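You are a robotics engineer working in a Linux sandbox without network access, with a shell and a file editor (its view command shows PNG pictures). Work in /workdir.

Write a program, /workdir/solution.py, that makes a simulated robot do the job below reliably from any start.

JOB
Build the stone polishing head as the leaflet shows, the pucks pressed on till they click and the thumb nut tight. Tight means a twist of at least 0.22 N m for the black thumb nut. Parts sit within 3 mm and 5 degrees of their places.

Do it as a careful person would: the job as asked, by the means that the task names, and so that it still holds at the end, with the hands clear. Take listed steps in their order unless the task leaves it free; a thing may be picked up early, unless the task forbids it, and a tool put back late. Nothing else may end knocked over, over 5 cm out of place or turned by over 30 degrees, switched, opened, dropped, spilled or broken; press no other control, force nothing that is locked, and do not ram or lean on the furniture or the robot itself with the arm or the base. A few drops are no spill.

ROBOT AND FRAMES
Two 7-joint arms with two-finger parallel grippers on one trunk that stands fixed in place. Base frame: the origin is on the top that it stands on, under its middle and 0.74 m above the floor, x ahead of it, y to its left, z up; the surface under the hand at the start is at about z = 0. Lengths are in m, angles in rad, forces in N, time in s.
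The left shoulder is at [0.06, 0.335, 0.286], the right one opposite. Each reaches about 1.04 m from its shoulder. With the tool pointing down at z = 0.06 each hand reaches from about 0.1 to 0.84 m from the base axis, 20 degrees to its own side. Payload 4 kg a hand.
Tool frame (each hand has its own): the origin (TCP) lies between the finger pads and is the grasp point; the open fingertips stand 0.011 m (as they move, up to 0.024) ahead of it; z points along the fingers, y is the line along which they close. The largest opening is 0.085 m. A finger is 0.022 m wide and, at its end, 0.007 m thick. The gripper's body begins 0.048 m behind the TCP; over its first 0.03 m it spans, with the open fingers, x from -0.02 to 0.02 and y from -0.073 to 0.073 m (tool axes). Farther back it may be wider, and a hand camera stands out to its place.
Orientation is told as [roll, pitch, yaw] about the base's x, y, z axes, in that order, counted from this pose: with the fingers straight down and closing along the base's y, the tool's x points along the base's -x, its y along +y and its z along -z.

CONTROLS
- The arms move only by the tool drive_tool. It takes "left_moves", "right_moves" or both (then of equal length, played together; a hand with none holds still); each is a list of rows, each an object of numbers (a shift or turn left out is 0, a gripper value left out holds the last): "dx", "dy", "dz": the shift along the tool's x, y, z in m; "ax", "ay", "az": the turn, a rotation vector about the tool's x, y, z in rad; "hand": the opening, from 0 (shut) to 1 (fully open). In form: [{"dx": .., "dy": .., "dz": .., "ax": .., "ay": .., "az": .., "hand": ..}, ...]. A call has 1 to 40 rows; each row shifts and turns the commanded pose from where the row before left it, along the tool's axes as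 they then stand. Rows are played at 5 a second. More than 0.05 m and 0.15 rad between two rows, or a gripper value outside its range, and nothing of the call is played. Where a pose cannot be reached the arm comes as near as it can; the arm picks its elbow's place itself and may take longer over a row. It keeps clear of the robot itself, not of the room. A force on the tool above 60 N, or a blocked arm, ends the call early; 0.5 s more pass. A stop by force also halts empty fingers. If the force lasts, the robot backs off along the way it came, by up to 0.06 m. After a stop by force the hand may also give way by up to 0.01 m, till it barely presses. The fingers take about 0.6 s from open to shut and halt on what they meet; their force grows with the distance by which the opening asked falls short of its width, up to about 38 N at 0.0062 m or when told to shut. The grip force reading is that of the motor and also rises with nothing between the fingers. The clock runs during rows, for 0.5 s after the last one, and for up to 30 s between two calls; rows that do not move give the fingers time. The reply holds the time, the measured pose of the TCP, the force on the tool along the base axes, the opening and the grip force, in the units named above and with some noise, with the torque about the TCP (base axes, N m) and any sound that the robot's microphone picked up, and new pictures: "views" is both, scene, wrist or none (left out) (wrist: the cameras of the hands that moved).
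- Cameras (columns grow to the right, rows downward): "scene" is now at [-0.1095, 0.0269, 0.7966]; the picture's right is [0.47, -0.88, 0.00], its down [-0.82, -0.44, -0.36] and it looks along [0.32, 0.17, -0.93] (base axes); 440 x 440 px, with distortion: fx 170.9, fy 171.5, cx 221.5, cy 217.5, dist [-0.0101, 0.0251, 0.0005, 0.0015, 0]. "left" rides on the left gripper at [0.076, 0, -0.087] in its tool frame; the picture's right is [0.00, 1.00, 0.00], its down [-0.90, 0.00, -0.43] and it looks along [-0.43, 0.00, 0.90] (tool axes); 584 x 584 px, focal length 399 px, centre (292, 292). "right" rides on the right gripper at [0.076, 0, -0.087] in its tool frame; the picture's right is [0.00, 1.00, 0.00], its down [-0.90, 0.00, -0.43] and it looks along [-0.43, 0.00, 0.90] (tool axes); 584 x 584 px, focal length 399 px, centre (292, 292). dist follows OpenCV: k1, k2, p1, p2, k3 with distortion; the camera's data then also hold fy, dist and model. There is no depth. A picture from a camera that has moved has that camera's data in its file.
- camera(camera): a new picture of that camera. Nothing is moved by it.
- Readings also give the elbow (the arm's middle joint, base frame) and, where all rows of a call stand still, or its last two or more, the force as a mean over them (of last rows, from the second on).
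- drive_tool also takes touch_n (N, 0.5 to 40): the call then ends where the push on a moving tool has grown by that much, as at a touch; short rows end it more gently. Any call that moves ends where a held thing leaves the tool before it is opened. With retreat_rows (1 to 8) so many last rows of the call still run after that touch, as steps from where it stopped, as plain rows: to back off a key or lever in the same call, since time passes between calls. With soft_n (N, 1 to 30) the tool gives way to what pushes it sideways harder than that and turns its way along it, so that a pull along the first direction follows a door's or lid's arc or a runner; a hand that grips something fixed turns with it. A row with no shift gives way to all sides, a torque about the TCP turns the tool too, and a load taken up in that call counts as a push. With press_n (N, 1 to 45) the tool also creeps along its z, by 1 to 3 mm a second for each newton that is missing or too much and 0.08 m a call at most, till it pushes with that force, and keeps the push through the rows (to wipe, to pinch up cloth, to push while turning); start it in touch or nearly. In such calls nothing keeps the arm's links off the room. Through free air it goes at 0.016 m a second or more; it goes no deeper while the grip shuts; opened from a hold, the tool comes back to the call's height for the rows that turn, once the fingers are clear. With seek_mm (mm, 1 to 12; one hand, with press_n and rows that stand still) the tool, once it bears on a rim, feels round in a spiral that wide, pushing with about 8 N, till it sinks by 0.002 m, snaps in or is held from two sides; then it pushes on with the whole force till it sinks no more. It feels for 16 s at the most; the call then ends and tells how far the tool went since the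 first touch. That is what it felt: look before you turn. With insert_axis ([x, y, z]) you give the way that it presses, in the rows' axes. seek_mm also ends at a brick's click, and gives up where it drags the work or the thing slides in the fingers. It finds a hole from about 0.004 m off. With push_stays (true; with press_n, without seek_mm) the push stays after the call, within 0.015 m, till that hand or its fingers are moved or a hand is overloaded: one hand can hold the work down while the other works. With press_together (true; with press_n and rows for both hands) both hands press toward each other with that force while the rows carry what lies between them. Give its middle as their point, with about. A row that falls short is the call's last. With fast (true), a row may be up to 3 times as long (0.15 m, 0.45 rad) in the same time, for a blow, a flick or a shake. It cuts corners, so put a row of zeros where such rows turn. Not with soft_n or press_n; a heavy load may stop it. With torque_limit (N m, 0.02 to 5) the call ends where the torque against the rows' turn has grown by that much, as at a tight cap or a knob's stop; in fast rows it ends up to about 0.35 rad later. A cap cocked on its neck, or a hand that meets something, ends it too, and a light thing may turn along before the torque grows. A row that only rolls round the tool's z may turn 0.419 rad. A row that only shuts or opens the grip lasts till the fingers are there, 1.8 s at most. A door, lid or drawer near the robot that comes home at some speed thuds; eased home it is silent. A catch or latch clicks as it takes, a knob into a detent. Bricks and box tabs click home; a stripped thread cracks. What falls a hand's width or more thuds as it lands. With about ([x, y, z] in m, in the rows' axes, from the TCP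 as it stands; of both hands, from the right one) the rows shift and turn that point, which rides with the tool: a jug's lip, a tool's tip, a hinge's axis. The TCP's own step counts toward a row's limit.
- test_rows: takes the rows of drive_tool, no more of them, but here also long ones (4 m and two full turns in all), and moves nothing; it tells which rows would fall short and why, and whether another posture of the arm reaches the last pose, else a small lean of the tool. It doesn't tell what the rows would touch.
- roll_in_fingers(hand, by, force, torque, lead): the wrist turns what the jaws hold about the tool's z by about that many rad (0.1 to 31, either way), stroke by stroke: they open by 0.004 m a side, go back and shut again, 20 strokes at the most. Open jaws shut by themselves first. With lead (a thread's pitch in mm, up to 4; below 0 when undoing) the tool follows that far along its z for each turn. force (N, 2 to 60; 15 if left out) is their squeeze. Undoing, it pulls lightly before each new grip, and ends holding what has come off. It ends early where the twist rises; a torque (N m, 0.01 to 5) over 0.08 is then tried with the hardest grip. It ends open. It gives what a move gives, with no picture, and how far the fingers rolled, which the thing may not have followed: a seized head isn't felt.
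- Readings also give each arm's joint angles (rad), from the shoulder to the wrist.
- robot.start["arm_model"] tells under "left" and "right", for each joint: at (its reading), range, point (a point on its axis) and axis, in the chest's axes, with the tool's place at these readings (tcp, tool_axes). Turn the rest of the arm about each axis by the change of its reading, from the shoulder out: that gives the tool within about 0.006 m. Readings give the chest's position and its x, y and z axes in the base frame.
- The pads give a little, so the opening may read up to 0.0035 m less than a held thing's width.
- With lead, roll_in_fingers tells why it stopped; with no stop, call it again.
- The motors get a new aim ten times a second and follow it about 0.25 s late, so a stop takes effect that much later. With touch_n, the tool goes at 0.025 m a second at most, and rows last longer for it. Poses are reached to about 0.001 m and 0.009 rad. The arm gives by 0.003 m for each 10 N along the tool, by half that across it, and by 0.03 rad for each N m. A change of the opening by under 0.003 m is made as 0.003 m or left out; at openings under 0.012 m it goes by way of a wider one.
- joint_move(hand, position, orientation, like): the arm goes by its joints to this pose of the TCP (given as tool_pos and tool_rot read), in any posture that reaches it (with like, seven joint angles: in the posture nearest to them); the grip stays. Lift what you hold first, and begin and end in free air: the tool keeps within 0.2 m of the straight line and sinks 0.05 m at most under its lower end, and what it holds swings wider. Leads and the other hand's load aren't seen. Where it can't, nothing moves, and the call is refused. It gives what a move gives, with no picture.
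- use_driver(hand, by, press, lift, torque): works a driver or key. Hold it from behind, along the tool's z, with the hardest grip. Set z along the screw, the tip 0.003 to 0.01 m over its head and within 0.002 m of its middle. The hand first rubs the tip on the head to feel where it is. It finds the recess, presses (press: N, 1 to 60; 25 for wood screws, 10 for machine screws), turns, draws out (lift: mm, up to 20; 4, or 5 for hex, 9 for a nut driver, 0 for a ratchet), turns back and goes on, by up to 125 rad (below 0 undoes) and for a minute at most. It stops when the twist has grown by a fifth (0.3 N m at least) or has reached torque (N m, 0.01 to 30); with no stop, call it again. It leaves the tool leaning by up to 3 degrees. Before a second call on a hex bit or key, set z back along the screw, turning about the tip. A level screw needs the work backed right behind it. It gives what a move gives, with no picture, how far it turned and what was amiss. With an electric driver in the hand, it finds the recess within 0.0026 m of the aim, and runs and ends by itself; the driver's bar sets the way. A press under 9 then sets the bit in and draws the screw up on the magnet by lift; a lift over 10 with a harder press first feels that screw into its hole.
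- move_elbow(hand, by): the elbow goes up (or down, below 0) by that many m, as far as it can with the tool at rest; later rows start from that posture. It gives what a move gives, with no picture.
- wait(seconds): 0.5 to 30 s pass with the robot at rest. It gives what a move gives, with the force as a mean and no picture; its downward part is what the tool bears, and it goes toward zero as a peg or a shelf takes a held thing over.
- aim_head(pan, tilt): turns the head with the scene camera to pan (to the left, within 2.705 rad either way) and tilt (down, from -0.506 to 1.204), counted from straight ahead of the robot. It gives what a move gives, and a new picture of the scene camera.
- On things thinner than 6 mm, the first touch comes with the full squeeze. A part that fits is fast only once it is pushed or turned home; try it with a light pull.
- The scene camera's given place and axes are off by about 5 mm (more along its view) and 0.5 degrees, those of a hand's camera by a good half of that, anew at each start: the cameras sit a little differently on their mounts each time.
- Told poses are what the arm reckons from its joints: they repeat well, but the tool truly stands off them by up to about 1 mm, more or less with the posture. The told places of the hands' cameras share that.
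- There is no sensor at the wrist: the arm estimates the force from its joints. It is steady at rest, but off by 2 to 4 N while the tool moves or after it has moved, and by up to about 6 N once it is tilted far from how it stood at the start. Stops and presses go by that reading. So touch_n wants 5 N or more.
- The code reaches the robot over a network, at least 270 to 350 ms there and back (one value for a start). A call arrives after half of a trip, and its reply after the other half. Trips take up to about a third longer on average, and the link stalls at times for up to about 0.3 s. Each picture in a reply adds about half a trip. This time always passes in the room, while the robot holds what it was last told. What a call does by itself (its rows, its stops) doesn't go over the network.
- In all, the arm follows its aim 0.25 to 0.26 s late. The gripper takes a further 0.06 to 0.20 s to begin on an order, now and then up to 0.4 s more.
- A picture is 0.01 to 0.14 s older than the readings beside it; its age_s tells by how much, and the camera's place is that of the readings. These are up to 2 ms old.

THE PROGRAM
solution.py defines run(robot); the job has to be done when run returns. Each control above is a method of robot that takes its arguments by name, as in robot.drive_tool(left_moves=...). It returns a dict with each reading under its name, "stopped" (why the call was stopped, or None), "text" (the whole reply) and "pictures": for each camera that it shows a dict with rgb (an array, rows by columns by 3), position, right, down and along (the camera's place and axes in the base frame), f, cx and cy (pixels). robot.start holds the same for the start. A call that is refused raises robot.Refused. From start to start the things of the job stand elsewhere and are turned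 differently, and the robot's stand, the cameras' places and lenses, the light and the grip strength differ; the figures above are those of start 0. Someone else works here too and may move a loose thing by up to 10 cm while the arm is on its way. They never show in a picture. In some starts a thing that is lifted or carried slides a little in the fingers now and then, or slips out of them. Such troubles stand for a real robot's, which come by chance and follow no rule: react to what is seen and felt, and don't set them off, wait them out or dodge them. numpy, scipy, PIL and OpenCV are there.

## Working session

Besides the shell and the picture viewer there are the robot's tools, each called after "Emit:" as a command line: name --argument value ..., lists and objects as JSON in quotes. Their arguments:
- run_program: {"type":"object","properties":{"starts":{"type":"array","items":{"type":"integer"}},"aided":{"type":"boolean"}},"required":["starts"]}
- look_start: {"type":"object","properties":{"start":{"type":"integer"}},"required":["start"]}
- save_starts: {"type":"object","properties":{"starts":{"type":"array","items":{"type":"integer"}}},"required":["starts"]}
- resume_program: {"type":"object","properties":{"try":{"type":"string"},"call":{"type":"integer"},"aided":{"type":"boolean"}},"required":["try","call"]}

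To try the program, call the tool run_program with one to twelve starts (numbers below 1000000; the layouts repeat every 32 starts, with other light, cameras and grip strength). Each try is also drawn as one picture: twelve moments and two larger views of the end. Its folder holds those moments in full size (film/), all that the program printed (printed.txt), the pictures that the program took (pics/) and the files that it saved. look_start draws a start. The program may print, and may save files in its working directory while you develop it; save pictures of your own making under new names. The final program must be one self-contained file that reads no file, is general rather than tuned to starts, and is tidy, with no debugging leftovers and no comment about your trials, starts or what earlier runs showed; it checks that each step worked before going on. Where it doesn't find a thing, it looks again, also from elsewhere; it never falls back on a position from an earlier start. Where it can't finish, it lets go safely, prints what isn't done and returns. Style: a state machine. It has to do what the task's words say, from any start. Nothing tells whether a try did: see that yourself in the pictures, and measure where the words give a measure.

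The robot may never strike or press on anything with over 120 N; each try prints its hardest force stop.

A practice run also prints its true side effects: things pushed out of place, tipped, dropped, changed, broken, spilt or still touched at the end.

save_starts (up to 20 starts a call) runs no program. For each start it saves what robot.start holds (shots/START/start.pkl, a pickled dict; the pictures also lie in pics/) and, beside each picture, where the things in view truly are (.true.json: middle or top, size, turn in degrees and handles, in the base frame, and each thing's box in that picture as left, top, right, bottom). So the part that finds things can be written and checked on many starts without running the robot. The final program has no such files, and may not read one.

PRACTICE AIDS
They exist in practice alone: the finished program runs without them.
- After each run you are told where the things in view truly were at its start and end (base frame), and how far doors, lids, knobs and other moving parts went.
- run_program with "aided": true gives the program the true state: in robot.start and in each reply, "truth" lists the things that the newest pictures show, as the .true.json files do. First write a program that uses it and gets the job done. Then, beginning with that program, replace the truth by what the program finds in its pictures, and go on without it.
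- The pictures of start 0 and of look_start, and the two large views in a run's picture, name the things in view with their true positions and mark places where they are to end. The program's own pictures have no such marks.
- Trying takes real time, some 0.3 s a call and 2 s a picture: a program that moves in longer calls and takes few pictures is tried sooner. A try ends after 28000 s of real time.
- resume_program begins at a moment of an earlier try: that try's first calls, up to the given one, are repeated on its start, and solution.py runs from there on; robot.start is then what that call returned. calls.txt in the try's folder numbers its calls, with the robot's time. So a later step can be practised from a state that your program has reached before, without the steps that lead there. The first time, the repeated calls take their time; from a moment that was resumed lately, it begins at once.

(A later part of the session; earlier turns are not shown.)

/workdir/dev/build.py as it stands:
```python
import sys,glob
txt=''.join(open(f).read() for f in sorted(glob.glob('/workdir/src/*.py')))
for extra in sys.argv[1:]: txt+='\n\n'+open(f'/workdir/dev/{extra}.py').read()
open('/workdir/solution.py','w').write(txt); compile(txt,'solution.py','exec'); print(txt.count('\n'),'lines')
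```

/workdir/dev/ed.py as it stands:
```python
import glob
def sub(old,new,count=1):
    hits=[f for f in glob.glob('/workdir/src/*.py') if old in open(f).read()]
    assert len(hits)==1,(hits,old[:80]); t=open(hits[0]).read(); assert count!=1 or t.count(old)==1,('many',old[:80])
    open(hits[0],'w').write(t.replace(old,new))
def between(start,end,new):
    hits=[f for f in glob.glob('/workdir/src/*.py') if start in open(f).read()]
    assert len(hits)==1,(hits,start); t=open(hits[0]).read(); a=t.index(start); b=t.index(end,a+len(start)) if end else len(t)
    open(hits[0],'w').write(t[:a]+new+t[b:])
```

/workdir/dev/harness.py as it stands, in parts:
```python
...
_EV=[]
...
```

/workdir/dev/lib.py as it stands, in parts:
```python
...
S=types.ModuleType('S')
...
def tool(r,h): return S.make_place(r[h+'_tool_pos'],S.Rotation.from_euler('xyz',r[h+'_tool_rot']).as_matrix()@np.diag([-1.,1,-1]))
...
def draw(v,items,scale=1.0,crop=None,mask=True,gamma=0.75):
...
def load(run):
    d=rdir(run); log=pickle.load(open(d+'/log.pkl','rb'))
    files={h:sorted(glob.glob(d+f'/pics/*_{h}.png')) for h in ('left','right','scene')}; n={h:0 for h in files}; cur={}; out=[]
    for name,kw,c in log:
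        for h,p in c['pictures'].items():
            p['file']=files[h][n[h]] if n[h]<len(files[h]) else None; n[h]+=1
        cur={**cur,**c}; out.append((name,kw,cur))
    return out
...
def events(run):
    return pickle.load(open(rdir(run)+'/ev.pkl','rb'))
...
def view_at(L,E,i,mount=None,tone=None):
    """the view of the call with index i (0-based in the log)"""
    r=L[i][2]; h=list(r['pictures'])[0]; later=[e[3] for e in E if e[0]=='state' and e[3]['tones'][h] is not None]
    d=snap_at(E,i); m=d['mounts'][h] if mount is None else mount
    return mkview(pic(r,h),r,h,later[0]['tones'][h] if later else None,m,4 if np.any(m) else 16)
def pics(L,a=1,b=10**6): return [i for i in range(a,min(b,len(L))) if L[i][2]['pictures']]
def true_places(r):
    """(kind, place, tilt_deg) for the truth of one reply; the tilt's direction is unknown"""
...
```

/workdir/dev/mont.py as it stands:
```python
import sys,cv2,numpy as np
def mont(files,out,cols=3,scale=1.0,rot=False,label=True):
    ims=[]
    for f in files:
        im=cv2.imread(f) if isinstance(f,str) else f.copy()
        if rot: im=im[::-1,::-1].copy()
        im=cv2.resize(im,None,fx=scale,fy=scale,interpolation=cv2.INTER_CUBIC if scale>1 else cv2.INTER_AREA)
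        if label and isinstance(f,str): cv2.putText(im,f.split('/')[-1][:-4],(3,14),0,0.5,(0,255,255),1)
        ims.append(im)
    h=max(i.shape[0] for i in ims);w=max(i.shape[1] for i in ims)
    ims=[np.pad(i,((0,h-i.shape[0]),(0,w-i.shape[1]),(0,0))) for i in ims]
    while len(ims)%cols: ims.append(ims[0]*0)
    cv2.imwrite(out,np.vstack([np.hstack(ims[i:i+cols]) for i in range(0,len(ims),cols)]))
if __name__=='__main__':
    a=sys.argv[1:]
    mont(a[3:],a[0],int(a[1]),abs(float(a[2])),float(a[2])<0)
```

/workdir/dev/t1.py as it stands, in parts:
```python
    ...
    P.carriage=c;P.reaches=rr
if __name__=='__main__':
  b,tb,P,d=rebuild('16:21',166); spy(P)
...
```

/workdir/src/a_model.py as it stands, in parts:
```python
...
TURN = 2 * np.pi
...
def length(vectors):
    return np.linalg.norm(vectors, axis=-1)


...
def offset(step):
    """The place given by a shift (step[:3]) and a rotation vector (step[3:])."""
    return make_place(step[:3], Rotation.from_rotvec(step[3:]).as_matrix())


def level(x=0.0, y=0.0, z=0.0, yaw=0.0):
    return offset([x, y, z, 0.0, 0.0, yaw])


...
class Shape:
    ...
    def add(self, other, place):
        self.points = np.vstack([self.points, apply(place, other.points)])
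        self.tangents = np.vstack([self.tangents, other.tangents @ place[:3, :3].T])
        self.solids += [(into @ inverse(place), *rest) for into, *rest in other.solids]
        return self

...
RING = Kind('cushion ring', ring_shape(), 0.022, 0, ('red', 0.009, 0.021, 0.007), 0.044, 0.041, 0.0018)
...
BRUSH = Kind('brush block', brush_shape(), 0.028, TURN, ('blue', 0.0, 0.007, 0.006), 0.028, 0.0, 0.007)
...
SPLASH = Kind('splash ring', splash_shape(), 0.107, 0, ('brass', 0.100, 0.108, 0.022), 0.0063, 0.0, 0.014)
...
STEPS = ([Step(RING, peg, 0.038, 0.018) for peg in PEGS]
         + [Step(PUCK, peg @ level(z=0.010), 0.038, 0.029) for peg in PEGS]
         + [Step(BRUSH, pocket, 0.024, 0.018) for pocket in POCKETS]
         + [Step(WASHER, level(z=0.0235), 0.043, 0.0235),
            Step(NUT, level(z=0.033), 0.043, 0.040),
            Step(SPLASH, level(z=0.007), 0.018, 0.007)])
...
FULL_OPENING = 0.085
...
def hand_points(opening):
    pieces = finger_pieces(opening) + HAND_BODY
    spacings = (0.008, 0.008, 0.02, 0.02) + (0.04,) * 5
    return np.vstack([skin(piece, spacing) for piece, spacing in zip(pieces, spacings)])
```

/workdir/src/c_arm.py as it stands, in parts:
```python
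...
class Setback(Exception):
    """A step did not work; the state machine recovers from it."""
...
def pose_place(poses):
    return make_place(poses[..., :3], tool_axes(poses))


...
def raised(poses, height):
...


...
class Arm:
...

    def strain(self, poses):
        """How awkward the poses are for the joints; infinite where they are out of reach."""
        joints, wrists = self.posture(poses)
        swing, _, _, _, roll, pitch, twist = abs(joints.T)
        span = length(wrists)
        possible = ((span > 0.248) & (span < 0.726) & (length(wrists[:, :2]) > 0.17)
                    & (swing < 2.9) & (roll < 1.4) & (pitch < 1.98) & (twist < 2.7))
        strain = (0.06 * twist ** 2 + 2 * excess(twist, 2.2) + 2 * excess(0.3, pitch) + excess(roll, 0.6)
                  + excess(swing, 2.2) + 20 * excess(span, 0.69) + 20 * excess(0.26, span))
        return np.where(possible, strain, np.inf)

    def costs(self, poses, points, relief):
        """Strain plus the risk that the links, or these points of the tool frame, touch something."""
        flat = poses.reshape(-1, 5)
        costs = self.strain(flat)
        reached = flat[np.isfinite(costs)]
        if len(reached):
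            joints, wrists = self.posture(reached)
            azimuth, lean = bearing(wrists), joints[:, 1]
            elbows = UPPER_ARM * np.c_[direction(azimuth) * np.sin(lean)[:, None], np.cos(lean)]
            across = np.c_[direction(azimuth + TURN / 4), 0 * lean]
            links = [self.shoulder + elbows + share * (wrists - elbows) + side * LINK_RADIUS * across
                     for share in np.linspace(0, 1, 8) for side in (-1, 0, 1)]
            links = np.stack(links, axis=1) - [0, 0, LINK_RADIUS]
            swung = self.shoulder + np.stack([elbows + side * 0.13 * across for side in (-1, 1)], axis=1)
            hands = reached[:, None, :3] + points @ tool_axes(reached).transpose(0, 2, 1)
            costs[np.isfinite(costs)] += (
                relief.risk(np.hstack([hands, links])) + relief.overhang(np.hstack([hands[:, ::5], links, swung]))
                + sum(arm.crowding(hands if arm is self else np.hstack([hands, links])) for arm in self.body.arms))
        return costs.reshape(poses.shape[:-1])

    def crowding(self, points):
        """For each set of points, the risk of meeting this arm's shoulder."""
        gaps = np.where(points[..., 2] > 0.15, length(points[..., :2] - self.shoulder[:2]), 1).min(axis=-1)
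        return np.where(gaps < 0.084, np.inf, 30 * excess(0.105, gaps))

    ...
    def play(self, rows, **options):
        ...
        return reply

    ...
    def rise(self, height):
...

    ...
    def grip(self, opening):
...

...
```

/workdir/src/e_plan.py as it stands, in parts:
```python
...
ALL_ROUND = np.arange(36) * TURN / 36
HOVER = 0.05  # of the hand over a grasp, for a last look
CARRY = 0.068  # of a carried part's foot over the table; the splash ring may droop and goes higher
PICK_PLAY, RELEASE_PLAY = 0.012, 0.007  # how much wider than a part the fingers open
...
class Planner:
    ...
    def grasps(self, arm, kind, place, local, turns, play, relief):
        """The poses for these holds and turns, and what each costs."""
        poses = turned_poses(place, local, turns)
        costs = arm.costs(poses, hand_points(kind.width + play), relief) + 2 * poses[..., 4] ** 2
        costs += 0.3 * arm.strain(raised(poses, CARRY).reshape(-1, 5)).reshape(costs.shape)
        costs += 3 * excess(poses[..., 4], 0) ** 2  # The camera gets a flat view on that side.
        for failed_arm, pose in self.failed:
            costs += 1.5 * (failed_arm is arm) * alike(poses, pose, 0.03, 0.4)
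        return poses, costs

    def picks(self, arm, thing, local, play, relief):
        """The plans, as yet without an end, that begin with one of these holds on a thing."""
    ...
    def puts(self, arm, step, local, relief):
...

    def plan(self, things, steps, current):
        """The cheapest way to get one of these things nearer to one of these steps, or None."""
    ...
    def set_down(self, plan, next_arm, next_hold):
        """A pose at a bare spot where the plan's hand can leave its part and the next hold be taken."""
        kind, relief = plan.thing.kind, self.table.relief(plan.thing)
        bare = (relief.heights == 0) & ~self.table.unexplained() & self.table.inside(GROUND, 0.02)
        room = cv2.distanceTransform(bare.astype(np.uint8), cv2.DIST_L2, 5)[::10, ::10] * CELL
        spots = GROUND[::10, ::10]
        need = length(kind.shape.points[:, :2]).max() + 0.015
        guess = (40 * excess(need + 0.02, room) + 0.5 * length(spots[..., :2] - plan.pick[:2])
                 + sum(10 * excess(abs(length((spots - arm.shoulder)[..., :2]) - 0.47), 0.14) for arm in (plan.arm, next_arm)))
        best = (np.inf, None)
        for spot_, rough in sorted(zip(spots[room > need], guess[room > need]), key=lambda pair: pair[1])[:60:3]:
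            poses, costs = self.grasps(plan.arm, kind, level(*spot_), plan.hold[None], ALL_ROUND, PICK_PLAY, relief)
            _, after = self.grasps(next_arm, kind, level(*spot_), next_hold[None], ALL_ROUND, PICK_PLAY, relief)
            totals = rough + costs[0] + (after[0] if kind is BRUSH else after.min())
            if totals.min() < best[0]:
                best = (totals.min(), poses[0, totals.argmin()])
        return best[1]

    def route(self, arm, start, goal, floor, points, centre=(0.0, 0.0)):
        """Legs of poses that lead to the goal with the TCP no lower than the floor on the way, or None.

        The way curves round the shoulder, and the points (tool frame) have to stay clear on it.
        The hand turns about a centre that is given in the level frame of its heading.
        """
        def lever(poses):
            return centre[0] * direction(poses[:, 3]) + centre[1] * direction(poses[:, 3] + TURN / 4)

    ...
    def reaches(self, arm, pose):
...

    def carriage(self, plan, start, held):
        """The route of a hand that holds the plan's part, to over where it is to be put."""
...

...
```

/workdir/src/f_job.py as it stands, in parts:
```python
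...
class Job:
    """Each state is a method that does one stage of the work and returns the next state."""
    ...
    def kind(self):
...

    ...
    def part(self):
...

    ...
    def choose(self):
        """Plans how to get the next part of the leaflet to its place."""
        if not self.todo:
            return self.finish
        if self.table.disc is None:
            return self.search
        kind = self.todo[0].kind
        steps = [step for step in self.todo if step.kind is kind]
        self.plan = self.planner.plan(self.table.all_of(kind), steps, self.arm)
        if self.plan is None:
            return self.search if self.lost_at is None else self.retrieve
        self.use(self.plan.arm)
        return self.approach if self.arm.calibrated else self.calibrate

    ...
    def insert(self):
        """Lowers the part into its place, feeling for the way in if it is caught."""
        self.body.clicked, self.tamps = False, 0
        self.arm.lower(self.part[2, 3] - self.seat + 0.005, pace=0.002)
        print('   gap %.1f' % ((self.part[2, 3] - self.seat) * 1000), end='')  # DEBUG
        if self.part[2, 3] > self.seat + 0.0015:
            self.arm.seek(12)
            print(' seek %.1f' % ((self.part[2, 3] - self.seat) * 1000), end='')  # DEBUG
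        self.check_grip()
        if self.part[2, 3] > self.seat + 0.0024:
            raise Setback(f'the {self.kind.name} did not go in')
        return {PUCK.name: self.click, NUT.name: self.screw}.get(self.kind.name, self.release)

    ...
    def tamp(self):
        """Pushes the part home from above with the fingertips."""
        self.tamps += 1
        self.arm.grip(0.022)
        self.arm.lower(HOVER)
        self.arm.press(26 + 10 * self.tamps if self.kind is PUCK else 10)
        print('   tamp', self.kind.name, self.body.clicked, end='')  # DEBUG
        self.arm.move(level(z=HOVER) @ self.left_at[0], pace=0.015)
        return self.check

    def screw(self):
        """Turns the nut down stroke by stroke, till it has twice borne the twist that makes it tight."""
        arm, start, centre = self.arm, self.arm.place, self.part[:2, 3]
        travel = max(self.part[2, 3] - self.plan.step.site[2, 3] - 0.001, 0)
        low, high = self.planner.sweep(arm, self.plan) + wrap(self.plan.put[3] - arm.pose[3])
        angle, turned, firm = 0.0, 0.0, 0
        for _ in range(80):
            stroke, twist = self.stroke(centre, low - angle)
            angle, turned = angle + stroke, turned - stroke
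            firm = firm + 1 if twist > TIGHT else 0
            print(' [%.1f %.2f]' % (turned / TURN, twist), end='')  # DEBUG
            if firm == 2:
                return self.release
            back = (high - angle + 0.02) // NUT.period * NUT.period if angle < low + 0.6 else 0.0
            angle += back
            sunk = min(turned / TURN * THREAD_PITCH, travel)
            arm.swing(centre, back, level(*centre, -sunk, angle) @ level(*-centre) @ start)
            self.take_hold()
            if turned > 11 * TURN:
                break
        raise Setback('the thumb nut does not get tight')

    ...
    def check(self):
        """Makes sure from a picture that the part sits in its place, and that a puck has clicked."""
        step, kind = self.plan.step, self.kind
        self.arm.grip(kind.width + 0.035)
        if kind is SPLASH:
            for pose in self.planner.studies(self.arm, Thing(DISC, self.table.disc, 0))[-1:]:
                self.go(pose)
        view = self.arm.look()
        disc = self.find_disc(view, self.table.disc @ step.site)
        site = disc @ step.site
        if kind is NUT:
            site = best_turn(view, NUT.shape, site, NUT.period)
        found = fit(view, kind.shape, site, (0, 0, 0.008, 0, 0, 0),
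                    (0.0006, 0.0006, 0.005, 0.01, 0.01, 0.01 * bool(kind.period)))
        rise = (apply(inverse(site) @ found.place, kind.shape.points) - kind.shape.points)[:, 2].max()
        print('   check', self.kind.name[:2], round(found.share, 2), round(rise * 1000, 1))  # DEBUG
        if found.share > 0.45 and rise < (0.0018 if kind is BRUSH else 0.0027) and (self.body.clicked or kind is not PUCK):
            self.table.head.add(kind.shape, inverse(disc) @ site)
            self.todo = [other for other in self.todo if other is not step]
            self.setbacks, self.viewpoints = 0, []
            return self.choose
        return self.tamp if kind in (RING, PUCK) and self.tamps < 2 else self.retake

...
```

```bash
cd /workdir/dev; cat > e1.py <<'EOF'
from ed import *
sub("np.where(points[..., 2] > 0.15, length(","np.where(points[..., 2] > 0.21, length(")
sub('''        costs = arm.costs(poses, hand_points(kind.width + play), relief) + 2 * poses[..., 4] ** 2
        costs += 0.3 * arm.strain(raised(poses, CARRY).reshape(-1, 5)).reshape(costs.shape)
''','''        points = hand_points(kind.width + play)
        costs = arm.costs(poses, points, relief) + 2 * poses[..., 4] ** 2
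        costs[costs < np.inf] += 0.3 * arm.costs(raised(poses[costs < np.inf], CARRY), points, relief)
''')
between("        best = (np.inf, None)\n        for spot_, rough in","    def route(self",'''        options = []
        for point, rough in sorted(zip(spots[room > need], guess[room > need]), key=lambda pair: pair[1])[:60:3]:
            (puts,), (costs,) = self.grasps(plan.arm, kind, level(*point), plan.hold[None], ALL_ROUND, PICK_PLAY, relief)
            (picks,), (after,) = self.grasps(next_arm, kind, level(*point), next_hold[None], ALL_ROUND, PICK_PLAY, relief)
            totals = rough + costs + (after if kind is BRUSH else after.min())
            k = totals.argmin()
            options.append((totals[k], puts[k], picks[k if kind is BRUSH else after.argmin()]))
        for total, put, pick in sorted(options, key=lambda option: option[0]):
            if total < np.inf and self.reaches(next_arm, raised(pick, HOVER)):
                return put
        return None

''')
sub("    def strain(self, poses):\n        \"\"\"How awkward the poses are for the joints; infinite where they are out of reach.\"\"\"\n","    def strain(self, poses):\n        \"\"\"How awkward the poses are for the joints; infinite where they are out of reach.\"\"\"\n")
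sub("        flat = poses.reshape(-1, 5)\n        costs = self.strain(flat)\n","        flat = poses.reshape(-1, 5)\n        costs = self.strain(flat) if len(flat) else np.zeros(0)\n")
EOF
python3 e1.py; python3 t1.py | cut -c1-200 | head -20;  (python3 t_plan.py `seq 0 15` > o1.txt &  python3 t_plan.py `seq 16 31` > o2.txt; wait; cat o1.txt o2.txt | cut -c1-170)
```

```text
 unreached right [-0.0387  0.3237  0.0768 -2.9671  0.37  ]
 unreached left [-0.0419  0.3211  0.0768 -2.618   0.58  ]
 carriage left setdown 5.45 [-0.0419  0.3268  0.0268  2.618   0.58  ] [ 0.3293  0.0714  0.0268 -0.6981  0.58  ] True
5 [array([0.034, 0.234])] [0.51 0.05]
 unreached left [ 0.0317  0.2303  0.0769 -2.1293  0.51  ]
 unreached right [-0.15    0.025   0.0742  2.0944  0.    ]
 unreached right [-0.2     0.1     0.0742  2.0944  0.    ]
 unreached right [-0.2     0.05    0.0742  2.0944  0.    ]
 unreached right [-0.225   0.125   0.0742  2.0944  0.    ]
 unreached right [-0.175  -0.      0.0742  2.2689  0.    ]
 unreached right [-0.225   0.1     0.0742  2.0944  0.    ]
 unreached right [-0.15   -0.025   0.0742  2.0944  0.    ]
 unreached right [-0.225   0.075   0.0742  2.2689  0.    ]
 carriage left setdown 3.54 [ 0.0357  0.2286  0.0268 -1.2566  0.58  ] [ 0.3553  0.1731  0.0268 -0.3491  0.58  ] True
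9 [array([ 0.2113, -0.15  ]), array([ 0.0475, -0.127 ]), array([ 0.3566, -0.029 ])] [0.429 0.229]
 carriage right put 0.38 [ 0.3566 -0.029   0.0311  0.5411 -0.    ] [ 0.3707  0.264   0.0491  2.6005 -0.    ] True
27 [array([ 0.471, -0.095])] [0.183 0.15 ]
 carriage right put 0.09 [ 0.471  -0.095   0.024   0.4363 -0.    ] [ 0.2527  0.1439  0.042   0.0873 -0.    ] True
0 cR0.4 cR0.1 cR0.3t0.1 pR0.0 pR0.0 pR0.0 bR0.3 bR0.5 bL2.3t0.1 wL1.1 tL0.7t0.1 sL0.3 6s
1 cL0.4 cL0.1 cL>3.1t0.5 cL0.2 pL0.0 pL0.0 pL0.3t0.1 bL0.4 bL0.6t0.1 bR>2.4t0.1 bL0.7 wL>3.8t0.5 wL0.9 tL0.6 sL0.2 7s
2 cR0.4 cR0.2t0.1 cR0.3t-0.1 pR0.0 pR0.0 pR0.0 bR0.2 bR0.3 bR0.5 wR1.6t-0.1 tR0.2 sL0.6 7s
3 cR0.4 cR0.0 cL1.6t0.2 pL0.0 pL0.0 pL0.1 bL0.2 bL0.4 bR0.9 wR1.0 tR0.2 sL0.6 6s
4 cL0.4 cL0.5t0.1 cR1.1t-0.2 pR0.4t-0.1 pL0.4 pR>3.3t0.4 pR0.4t-0.1 bR0.1 bL0.9 bL1.3t0.1 wL1.0 tL0.2 sL0.2 6s
5 cR0.4 cR0.0 cR0.1 pR0.0 pL1.5t0.2 pL>3.5t0.6 pL0.0 bL0.3 bL0.4 bR0.7 wR0.9 tL0.6 sL0.3 9s
6 cL0.6t0.1 cL1.0t0.2 cR1.7t-0.2 pR0.5t0.1 pL0.5 pL0.9t0.2 bL0.6t0.1 bL1.4t0.2 bL4.8t0.5 wL1.9t0.2 tL1.6t0.2 sL0.4 5s
7 cL0.4 cL0.1 cL>3.1t0.5 cL0.0 pL0.0 pL0.0 pL0.3t0.1 bL0.3 bL0.6t0.1 FAIL brush block 4s
8 cR0.4 cR0.0 cR0.3t0.1 pR0.0 pR0.0 pR0.4t0.1 bR0.1 bR0.4 bR0.5 wR0.9 tR0.4 sL0.7 6s
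9 cR0.4 cR0.3t-0.1 cR0.6t-0.2 pR0.0 pR0.0 pR2.4t-0.4 bR0.4 bR0.5t0.1 bR>2.0t0.2 bL0.6 wL1.8t0.1 tL0.2 sL0.2 6s
10 cL0.4 cL0.2 cL0.8t0.2 pL0.2t0.1 pL0.2t0.1 pL1.6t0.3 bL0.4 bL0.5t0.1 bR>2.8t0.2 bL0.7t0.1 wL0.9 tL1.3t0.2 sL0.2 5s
11 cL0.7t0.1 cR>2.5t0.2 cL0.4 cL>3.1t0.5 cL0.1 pL0.3t0.1 pL1.5t0.3 FAIL puck 4s
12 cL0.5 cL0.3t0.1 cR1.6t-0.1 pL0.4 pL0.3t0.1 pR1.4t-0.2 bL0.8 bL1.3t0.2 bL2.8t0.4 wL1.7t0.2 tL0.8t0.1 sL0.3 6s
13 cL0.4 cL0.0 cR>2.2t-0.2 cL0.4 pL0.2 pL>3.7t0.6 pL0.0 FAIL puck 4s
14 cR0.4 cR0.0 cR0.1 pR0.0 pL0.5 pL>2.8t0.4 pR0.5 bR0.3 bR0.6t-0.1 bR0.8t0.1 wR0.9 tR0.3 sL0.8 6s
15 cR0.4 cR0.0 cR0.1 pR0.0 pR0.0 pL0.4 bL0.2 bL0.2 bL0.5 wL1.2t0.1 tL2.6t0.2 sL0.2 6s
16 cL0.4 cL0.2 cL0.8t0.2 pL0.0 pL0.0 pL>3.1t0.5 pL0.1 bL0.2 bL0.4 bR0.8 wR1.7t-0.2 tL1.2 sL0.2 6s
17 cL0.4 cL0.2t0.1 cL0.3t0.1 pL0.0 pL0.0 pL0.2t0.1 bL0.4 bL0.6t0.1 bR>2.8t-0.2 bL0.9t0.1 wL0.9 tL0.2 sL0.2 6s
18 cR0.4 cL0.4 cL>2.9t0.4 cL0.1 pL0.0 pL0.1 pL0.4t-0.1 bL0.4 bL0.4 bR0.6 wR1.0 tL0.9 sL0.3 7s
19 cL0.6t0.1 cL1.6t0.3 cR>2.7t0.3 cL0.4 pL0.0 pL0.4t0.1 pL0.8t0.2 bL0.2 bL0.5 bL>3.9t0.6 bL0.6t0.1 wL1.1t0.1 tL0.2 sL0.2 6s
20 cR0.4 cR0.2 cL0.4 pL0.0 pL0.0 pL0.7t0.1 bL0.4 bL0.4t0.1 bL0.5 wL0.9 tL0.2 sL0.2 6s
21 cL0.4 cL0.4t0.1 FAIL cushion ring 1s
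22 cR0.4 cR0.3t0.1 cR0.3t-0.1 pR0.0 pR0.0 pL0.4 bL0.3 bL0.6t0.1 bR1.0 wR0.9 tL0.7 sL0.2 8s
23 cL0.4 cL0.8t0.2 cR>3.1t0.4 cL0.6 pL0.0 pL0.2 pL1.7t0.3 bL0.3 bL0.4 bL0.5 wL1.1t0.1 tL0.2 sL0.2 6s
24 cL0.4 cL0.4t0.1 cR>3.0t0.3 cL0.6t0.1 pL0.0 pL0.0 pL0.2t0.1 bL0.4 bL0.5 bR>2.6t-0.1 bL0.9t0.1 wL1.4 tL0.2 sL0.3 7s
25 cL0.4 cL0.4t0.1 cL0.8t0.2 pL0.0 pL0.1 pL0.4t0.1 bL0.2 bL0.4 bL1.2t0.2 wL1.1 tR>2.3t0.1 tL0.6 sL0.3 6s
26 cL0.4 cR0.4 cR>2.6t0.4 cR0.0 pR0.0 pR0.1 pL1.7t0.2 bL0.3 bL0.3 bR>2.5t-0.4 bR0.4 wR1.7t0.2 tR0.2 sR0.3 9s
27 cR0.4 cR0.1 cR0.1 pR0.0 pR0.5t0.1 pR1.9t0.3 bR0.2 bR0.4 bR0.6t0.1 wR1.2t0.1 tR0.3 sL0.7 6s
28 cL0.4 FAIL cushion ring 1s
29 cR0.4 cR0.0 cR0.2 pR0.2 pR0.2 pL0.9t0.1 bL0.3 bL0.4 bR1.1 wR0.9 tR0.1 sR0.3 6s
30 cR0.4 cR0.3t0.1 cR1.4 pR0.0 pR0.0 pR0.6t0.1 bR0.3 bR0.4 bL>3.6 bR2.4t0.3 wR0.9 tR0.2 sL0.9t0.1 6s
31 cR0.4 cR0.2 cL1.0t0.1 pL0.0 pL0.3t0.1 pR0.4 bR0.3 bR0.5 bL1.7t0.2 wL1.2 tL0.2 sL0.3 6s
```

```bash
cd /workdir/dev; cat > clumsy.py <<'EOF'
_done=set(); _carry=Job.carry; _RNG=[]
CHANCE={'cushion ring':.4,'puck':.5,'brush block':.6,'washer':1,'thumb nut':1,'splash ring':1}
def carry(self):
    if not _RNG: _RNG.append(np.random.default_rng(int(abs(SPY.start['left_tool_pos'][0]+SPY.start['right_tool_pos'][1])*1e4)))
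    key=id(self.plan.step); fresh=key not in _done; _done.add(key)
    if self.plan.step is None or not fresh or _RNG[0].random()>CHANCE[self.kind.name]: return _carry(self)
    self.arm.rise(0.02)
    poses=np.vstack(self.planner.carriage(self.plan,self.arm.pose,self.held))
    rows=self.arm.rows([pose_place(p) for p in poses]); at=self.arm.place; d=[]
    for r in rows:
        at=at@offset([r[k] for k in('dx','dy','dz','ax','ay','az')]); d.append(length((at@self.held)[:2,3]-self.table.disc[:2,3]))
    k=int(_RNG[0].choice(np.flatnonzero(np.array(d)<0.115+self.kind.radius)))
    rows=rows[:k+2]; rows[k]['hand']=(self.kind.width+0.012)/FULL_OPENING
    self.arm.play(rows[-39:]+[{}]); self.arm.grip(0)
    _EV.append(('setback',len(SPY._log),'carry','DROP'))
    raise Setback('DROP %s %.3f'%(self.kind.name,d[k]))
Job.carry=carry
_give=Job.give_up
def give_up(self):
    k=self.todo[0].kind; print('GIVE UP',k.name)
    if self.held is not None or k in (RING,SPLASH): return _give(self)
    self.todo=self.todo[1:]; self.setbacks=0; self.viewpoints=[]; self.lost_at=None
    return self.choose
Job.give_up=give_up
MOST_SETBACKS=5
EOF
python3 - <<'EOF'
from ed import *
sub("        print('   gap %.1f' % ((self.part[2, 3] - self.seat) * 1000), end='')  # DEBUG\n","")
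sub("            print(' seek %.1f' % ((self.part[2, 3] - self.seat) * 1000), end='')  # DEBUG\n","")
sub("        print('   tamp', self.kind.name, self.body.clicked, end='')  # DEBUG\n","")
sub("            print(' [%.1f %.2f]' % (turned / TURN, twist), end='')  # DEBUG\n","")
sub("        print('   check', self.kind.name[:2], round(found.share, 2), round(rise * 1000, 1))  # DEBUG\n","")
EOF
python3 build.py harness clumsy
```

```text
1899 lines
```

Emit:
run_program --starts '[8,15,29,20]' --aided true

```text
start 8: the program ran to its end; ended at 1190 s after 519 calls; force stops 0; side effects: none; picture: runs/017_start8/film.png
truly, at the start (base frame, m): drive disc middle [0.352, 0.214, 0.022], turned -84.0 degrees; red cushion ring middle [0.218, -0.006, 0.005], turned 171.0 degrees; red cushion ring middle [0.269, -0.178, 0.005], turned 174.0 degrees; red cushion ring middle [0.483, 0.035, 0.005], turned -55.0 degrees; blue brush block middle [0.331, 0.036, 0.017], turned 62.0 degrees; blue brush block middle [0.354, -0.192, 0.017], turned -81.0 degrees; blue brush block middle [0.472, -0.207, 0.017], turned -76.0 degrees; brass clamp washer middle [0.304, -0.09, 0.005], turned -70.0 degrees; yellow splash ring middle [0.295, 0.483, 0.014], turned -162.0 degrees; green polishing puck middle [0.104, 0.136, 0.011], turned -41.0 degrees; green polishing puck middle [0.408, 0.02, 0.011], turned -5.0 degrees; green polishing puck middle [0.114, -0.104, 0.011], turned 84.0 degrees; black thumb nut middle [0.198, -0.092, 0.008], turned -18.0 degrees; polishing head leaflet middle [0.646, 0.302, 0.133], turned -90.0 degrees; blue lens middle [0.364, -0.425, 0.013], turned -90.0 degrees
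truly, at the end (base frame, m): drive disc middle [0.351, 0.212, 0.022], turned -84.0 degrees; red cushion ring middle [0.31, 0.268, 0.023], turned 147.0 degrees; red cushion ring middle [0.421, 0.22, 0.023], turned 140.0 degrees; blue brush block middle [0.377, 0.212, 0.038], turned 71.0 degrees; blue brush block middle [0.297, 0.206, 0.035], turned -174.0 degrees; blue brush block middle [0.384, 0.168, 0.039], turned -54.0 degrees; brass clamp washer middle [0.334, 0.225, 0.037], turned 8.0 degrees; yellow splash ring middle [0.295, 0.483, 0.014], turned -162.0 degrees; green polishing puck middle [0.31, 0.269, 0.039], turned -70.0 degrees; green polishing puck middle [0.421, 0.219, 0.039], turned 3.0 degrees; green polishing puck middle [0.323, 0.148, 0.039], turned 72.0 degrees; black thumb nut middle [0.352, 0.214, 0.063], turned -55.0 degrees
carry: DROP puck 0.084
   astray puck 0.33 [0.263 0.251 0.018] 16
carry: DROP brush block 0.038
   astray brush block 0.45 [0.377 0.225 0.021] 3
align: stopped in row 3 (right hand): the force on the tool changed by as much as was asked; the commanded pose now lies on the row's line, as far along as the tool got
GIVE UP brush block
carry: DROP washer 0.113
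   astray washer 0.95 [0.366 0.102 0.011] 21
carry: stopped in row 11 (left hand): the held thing left the tool; the commanded pose is now the measured one
   astray washer 0.9 [0.336 0.224 0.031] 27
GIVE UP washer
carry: DROP thumb nut 0.075
align: stopped in row 3 (right hand): the force on the tool changed by as much as was asked; the commanded pose now lies on the row's line, as far along as the tool got
align: stopped in row 3 (right hand): the force on the tool changed by as much as was asked; the commanded pose now lies on the row's line, as far along as the tool got
align: stopped in row 3 (right hand): the force on the tool changed by as much as was asked; the commanded pose now lies on the row's line, as far along as the tool got
GIVE UP thumb nut
Not done: thumb nut, splash ring
calls 520 pics 106 cpu 165

start 15: the program ran to its end; ended at 1410 s after 658 calls; force stops 0; side effects: none; picture: runs/017_start15/film.png
truly, at the start (base frame, m): drive disc middle [0.31, 0.12, 0.022], turned -90.0 degrees; red cushion ring middle [0.382, -0.051, 0.005], turned 63.0 degrees; red cushion ring middle [0.29, -0.053, 0.005], turned -122.0 degrees; red cushion ring middle [0.124, -0.006, 0.005], turned 33.0 degrees; blue brush block middle [0.479, 0.072, 0.017], turned -96.0 degrees; blue brush block middle [0.195, -0.073, 0.017], turned -178.0 degrees; blue brush block middle [0.323, -0.146, 0.017], turned -46.0 degrees; brass clamp washer middle [0.059, -0.101, 0.005], turned -33.0 degrees; yellow splash ring middle [0.329, 0.396, 0.014], turned -137.0 degrees; green polishing puck middle [0.47, 0.191, 0.011], turned 172.0 degrees; green polishing puck middle [0.228, -0.25, 0.011], turned -94.0 degrees; green polishing puck middle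 [0.511, -0.213, 0.011], turned -74.0 degrees; black thumb nut middle [0.075, -0.202, 0.008], turned -55.0 degrees; polishing head leaflet middle [0.642, 0.075, 0.133], turned -95.0 degrees
truly, at the end (base frame, m): drive disc middle [0.31, 0.121, 0.022], turned -90.0 degrees; red cushion ring middle [0.38, 0.121, 0.023], turned 168.0 degrees; red cushion ring middle [0.276, 0.181, 0.023], turned 7.0 degrees; blue brush block middle [0.338, 0.167, 0.035], turned 60.0 degrees; blue brush block middle [0.256, 0.121, 0.035], turned 180.0 degrees; blue brush block middle [0.338, 0.073, 0.035], turned -60.0 degrees; brass clamp washer middle [0.31, 0.121, 0.029], turned -46.0 degrees; yellow splash ring middle [0.31, 0.121, 0.021], turned 101.0 degrees; green polishing puck middle [0.275, 0.06, 0.039], turned -107.0 degrees; green polishing puck middle [0.38, 0.121, 0.039], turned -53.0 degrees; green polishing puck middle [0.275, 0.181, 0.039], turned -108.0 degrees; black thumb nut middle [0.279, 0.001, 0.011], turned -89.0 degrees
grasp: the cushion ring is not between the fingers
approach: the cushion ring is not where it was
carry: DROP cushion ring 0.087
   astray cushion ring 0.89 [0.223 0.133 0.023] 10
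carry: DROP cushion ring 0.062
   astray cushion ring 0.82 [0.356 0.079 0.022] 14
carry: DROP puck 0.070
   astray puck 0.62 [0.291 0.076 0.028] 31
carry: DROP puck 0.071
   astray puck 0.55 [0.294 0.173 0.038] 46
carry: DROP washer 0.116
approach: the washer is not where it was
approach: the washer is not where it was
approach: the washer is not where it was
approach: the washer is not where it was
carry: DROP thumb nut 0.103
   astray thumb nut 0.47 [0.28  0.004 0.01 ] 70
GIVE UP thumb nut
carry: DROP splash ring 0.148
   astray splash ring 0.63 [0.358 0.263 0.027] 15
The polishing head is built.
calls 659 pics 130 cpu 142

start 29: the program ran to its end; ended at 1206 s after 497 calls; force stops 0; side effects: none; picture: runs/017_start29/film.png
truly, at the start (base frame, m): drive disc middle [0.347, 0.117, 0.022], turned -16.0 degrees; red cushion ring middle [0.318, -0.17, 0.005], turned 19.0 degrees; red cushion ring middle [0.452, -0.122, 0.005], turned 7.0 degrees; red cushion ring middle [0.102, 0.167, 0.005], turned -134.0 degrees; blue brush block middle [0.581, -0.179, 0.017], turned -113.0 degrees; blue brush block middle [0.356, -0.293, 0.017], turned 176.0 degrees; blue brush block middle [0.185, -0.205, 0.017], turned 152.0 degrees; brass clamp washer middle [0.448, -0.376, 0.005], turned -81.0 degrees; yellow splash ring middle [0.269, 0.41, 0.014], turned 16.0 degrees; green polishing puck middle [0.148, -0.056, 0.011], turned 7.0 degrees; green polishing puck middle [0.24, -0.1, 0.011], turned -112.0 degrees; green polishing puck middle [0.053, -0.125, 0.011], turned 180.0 degrees; black thumb nut middle [0.324, -0.068, 0.008], turned 18.0 degrees; polishing head leaflet middle [0.618, 0.196, 0.133], turned -85.0 degrees
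truly, at the end (base frame, m): drive disc middle [0.347, 0.117, 0.022], turned -16.0 degrees; red cushion ring middle [0.366, 0.184, 0.023], turned -53.0 degrees; blue brush block middle [0.405, -0.062, 0.017], turned 98.0 degrees; blue brush block middle [0.391, 0.005, 0.028], turned 149.0 degrees; blue brush block middle [0.309, 0.156, 0.035], turned 134.0 degrees; brass clamp washer middle [0.349, 0.121, 0.043], turned -134.0 degrees; yellow splash ring middle [0.269, 0.41, 0.014], turned 16.0 degrees; green polishing puck middle [0.396, 0.067, 0.039], turned -11.0 degrees; green polishing puck middle [0.279, 0.1, 0.039], turned -97.0 degrees; green polishing puck middle [0.333, 0.087, 0.033], turned -177.0 degrees; black thumb nut middle [0.324, -0.068, 0.008], turned 18.0 degrees
carry: DROP cushion ring 0.070
   astray cushion ring 0.95 [0.342 0.187 0.026] 17
carry: DROP puck 0.020
   astray puck 0.51 [0.335 0.084 0.028] 33
GIVE UP puck
carry: DROP brush block 0.105
   astray brush block 0.69 [ 0.401 -0.055  0.03 ] 165
align: stopped in row 4 (right hand): the force on the tool changed by as much as was asked; the commanded pose now lies on the row's line, as far along as the tool got
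carry: DROP brush block 0.081
   astray brush block 0.59 [ 0.401 -0.059  0.023] 172
GIVE UP brush block
GIVE UP brush block
carry: DROP washer 0.106
insert: the washer did not go in
insert: the washer did not go in
insert: the washer did not go in
GIVE UP washer
Not done: washer, thumb nut, splash ring
calls 498 pics 105 cpu 206

start 20: the program ran to its end; ended at 1774 s after 829 calls; force stops 0; side effects: none; picture: runs/017_start20/film.png
truly, at the start (base frame, m): drive disc middle [0.334, 0.241, 0.022], turned -87.0 degrees; red cushion ring middle [0.188, -0.061, 0.005], turned 174.0 degrees; red cushion ring middle [0.194, -0.141, 0.005], turned -122.0 degrees; red cushion ring middle [0.13, 0.083, 0.005], turned -167.0 degrees; blue brush block middle [0.309, 0.049, 0.017], turned -130.0 degrees; blue brush block middle [0.419, -0.021, 0.017], turned 120.0 degrees; blue brush block middle [0.468, 0.077, 0.017], turned 160.0 degrees; brass clamp washer middle [0.387, -0.214, 0.005], turned 180.0 degrees; yellow splash ring middle [0.28, 0.531, 0.014], turned 144.0 degrees; green polishing puck middle [0.529, -0.106, 0.011], turned 42.0 degrees; green polishing puck middle [0.091, -0.192, 0.011], turned -164.0 degrees; green polishing puck middle [0.31, -0.27, 0.011], turned 3.0 degrees; black thumb nut middle [0.221, 0.05, 0.008], turned 124.0 degrees; polishing head leaflet middle [0.651, 0.177, 0.133], turned -82.0 degrees; blue lens middle [0.364, -0.425, 0.013], turned -90.0 degrees
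truly, at the end (base frame, m): drive disc middle [0.333, 0.238, 0.022], turned -86.0 degrees; red cushion ring middle [0.303, 0.175, 0.023], turned -171.0 degrees; blue brush block middle [0.356, 0.158, 0.039], turned -73.0 degrees; blue brush block middle [0.357, 0.288, 0.035], turned 64.0 degrees; blue brush block middle [0.279, 0.234, 0.035], turned -174.0 degrees; brass clamp washer middle [0.334, 0.238, 0.028], turned 58.0 degrees; yellow splash ring middle [0.334, 0.236, 0.051], turned 161.0 degrees; green polishing puck middle [0.303, 0.175, 0.039], turned 76.0 degrees; green polishing puck middle [0.403, 0.243, 0.039], turned -78.0 degrees; green polishing puck middle [0.294, 0.296, 0.039], turned 54.0 degrees; black thumb nut middle [0.333, 0.238, 0.041], turned -4.0 degrees
carry: DROP cushion ring 0.098
   astray cushion ring 0.93 [0.28  0.164 0.019] 22
carry: DROP cushion ring 0.084
   astray cushion ring 0.97 [0.358 0.189 0.021] 8
carry: DROP cushion ring 0.044
   astray cushion ring 0.87 [0.293 0.258 0.02 ] 5
carry: DROP puck 0.087
   astray puck 0.6 [0.425 0.181 0.02 ] 51
carry: DROP puck 0.073
   astray puck 0.3 [0.252 0.224 0.027] 43
carry: stopped in row 6 (left hand): the held thing left the tool; the commanded pose is now the measured one
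approach: the puck is not where it was
carry: DROP brush block 0.088
   astray brush block 0.75 [0.364 0.151 0.018] 23
GIVE UP brush block
carry: DROP washer 0.104
approach: the washer is not where it was
retake: the washer does not sit right
carry: DROP thumb nut 0.001
   astray thumb nut 0.54 [0.333 0.234 0.031] 14
carry: DROP splash ring 0.202
align: stopped in row 5 (left hand): the force on the tool changed by as much as was asked; the commanded pose now lies on the row's line, as far along as the tool got
align: stopped in row 6 (left hand): the force on the tool changed by as much as was asked; the commanded pose now lies on the row's line, as far along as the tool got
align: stopped in row 6 (left hand): the force on the tool changed by as much as was asked; the commanded pose now lies on the row's line, as far along as the tool got
GIVE UP splash ring
Not done: splash ring
calls 830 pics 143 cpu 162
```

```bash
cd /workdir/dev; cat > drops.py <<'EOF'
from lib import *
def cases(run):
    L=load(run);E=events(run);ST=[e for e in E if e[0]=='state']; out=[]
    for j,e in enumerate(ST):
        if e[2]=='retrieve':
            end=ST[j+1][1] if j+1<len(ST) else len(L); idx=pics(L,e[1],end)
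            out.append((e[1],idx,ST[j+1] if j+1<len(ST) else e,S.STEPS[e[3]['todo'][0]].kind,e[3]))
    return L,E,out
if __name__=='__main__':
  ims=[]
  for run in sys.argv[1:]:
    L,E,C=cases(run)
    for n,idx,nxt,kind,d in C:
        if not idx: print(run,n,kind.name,'no views'); continue
        T=[(p,t) for i in idx for k,p,t in true_places(L[i][2]) if k is kind]
        sites=[d['disc']@S.STEPS[k].site for k in range(12) if k not in d['todo']]
        T=[(p,t) for p,t in T if all(S.length(p[:3,3]-s[:3,3])>0.004 for s in sites)]
        tcp=tool(L[n-1][2],d['arm'])[:3,3]; T.sort(key=lambda x:S.length(x[0][:2,3]-d['disc'][:2,3]))
        p,t=T[0] if T else (S.level(*tcp[:2]),-1)
        print(run,n,kind.name,len(idx),'views ->',nxt[2],'true',p[:3,3].round(3),'tilt',t,'r %.3f'%S.length(p[:2,3]-d['disc'][:2,3]))
        v=view_at(L,E,idx[-1]); items=[(kind.shape,nxt[3]['plan']['place'])] if nxt[2]=='salvage' else []
        im=draw(v,items,1.0 if kind is not S.SPLASH else 0.45,(p[:3,3]+[0,0,0.01],200 if kind is not S.SPLASH else 444),mask=False); cv2.putText(im,f'{run} {n} {nxt[2][:4]}',(3,14),0,0.5,(0,255,255),1); ims.append(cv2.resize(im,(200,200)))
  mont(ims,'m.png',7)
EOF
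python3 drops.py 17:8 17:15 17:29 17:20
```

```text
17:8 149 puck 4 views -> salvage true [0.265 0.251 0.018] tilt 0 r 0.095
17:8 240 brush block 4 views -> choose true [0.377 0.225 0.02 ] tilt 4 r 0.028
17:8 377 washer 4 views -> salvage true [0.366 0.1   0.011] tilt 25 r 0.114
17:8 418 washer 4 views -> choose true [0.334 0.224 0.032] tilt 34 r 0.021
17:8 456 thumb nut 1 views -> choose true [0.256 0.    0.   ] tilt 0 r 0.234
17:15 88 cushion ring 4 views -> salvage true [0.223 0.133 0.023] tilt 0 r 0.088
17:15 151 cushion ring 4 views -> salvage true [0.357 0.079 0.023] tilt 12 r 0.063
17:15 213 puck 4 views -> salvage true [0.29  0.079 0.028] tilt 30 r 0.046
17:15 286 puck 4 views -> salvage true [0.296 0.169 0.03 ] tilt 31 r 0.050
17:15 468 washer 1 views -> choose true [0.244 0.009 0.004] tilt 8 r 0.131
17:15 478 washer 1 views -> choose true [0.244 0.009 0.004] tilt 8 r 0.131
17:15 488 washer 1 views -> choose true [0.244 0.009 0.004] tilt 8 r 0.131
17:15 507 washer 2 views -> choose true [0.244 0.009 0.004] tilt 8 r 0.131
17:15 560 thumb nut 4 views -> choose true [0.28  0.003 0.004] tilt 14 r 0.122
17:15 609 splash ring 4 views -> salvage true [0.36  0.266 0.027] tilt 15 r 0.153
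17:29 71 cushion ring 4 views -> salvage true [0.34  0.189 0.028] tilt 29 r 0.073
17:29 229 puck 4 views -> choose true [0.333 0.087 0.022] tilt 9 r 0.033
17:29 271 brush block 4 views -> choose true [ 0.403 -0.049  0.   ] tilt 180 r 0.175
17:29 317 brush block 4 views -> choose true [0.381 0.014 0.011] tilt 22 r 0.107
17:29 408 washer 1 views -> choose true [0.458 0.028 0.   ] tilt 180 r 0.142
17:20 49 cushion ring 4 views -> salvage true [0.279 0.162 0.02 ] tilt 37 r 0.096
17:20 111 cushion ring 4 views -> salvage true [0.359 0.189 0.022] tilt 11 r 0.058
17:20 173 cushion ring 4 views -> salvage true [0.293 0.258 0.022] tilt 10 r 0.043
17:20 264 puck 4 views -> salvage true [0.429 0.178 0.01 ] tilt 29 r 0.115
17:20 304 puck 4 views -> salvage true [0.256 0.232 0.023] tilt 0 r 0.077
17:20 389 puck 1 views -> choose true [ 0.212 -0.129  0.   ] tilt 0 r 0.386
17:20 449 brush block 4 views -> choose true [0.361 0.147 0.022] tilt 13 r 0.095
17:20 543 washer 2 views -> choose true [0.546 0.066 0.   ] tilt 180 r 0.274
17:20 632 thumb nut 4 views -> salvage true [0.332 0.228 0.04 ] tilt 36 r 0.010
17:20 763 splash ring 2 views -> choose true [0.333 0.446 0.004] tilt 2 r 0.208
```

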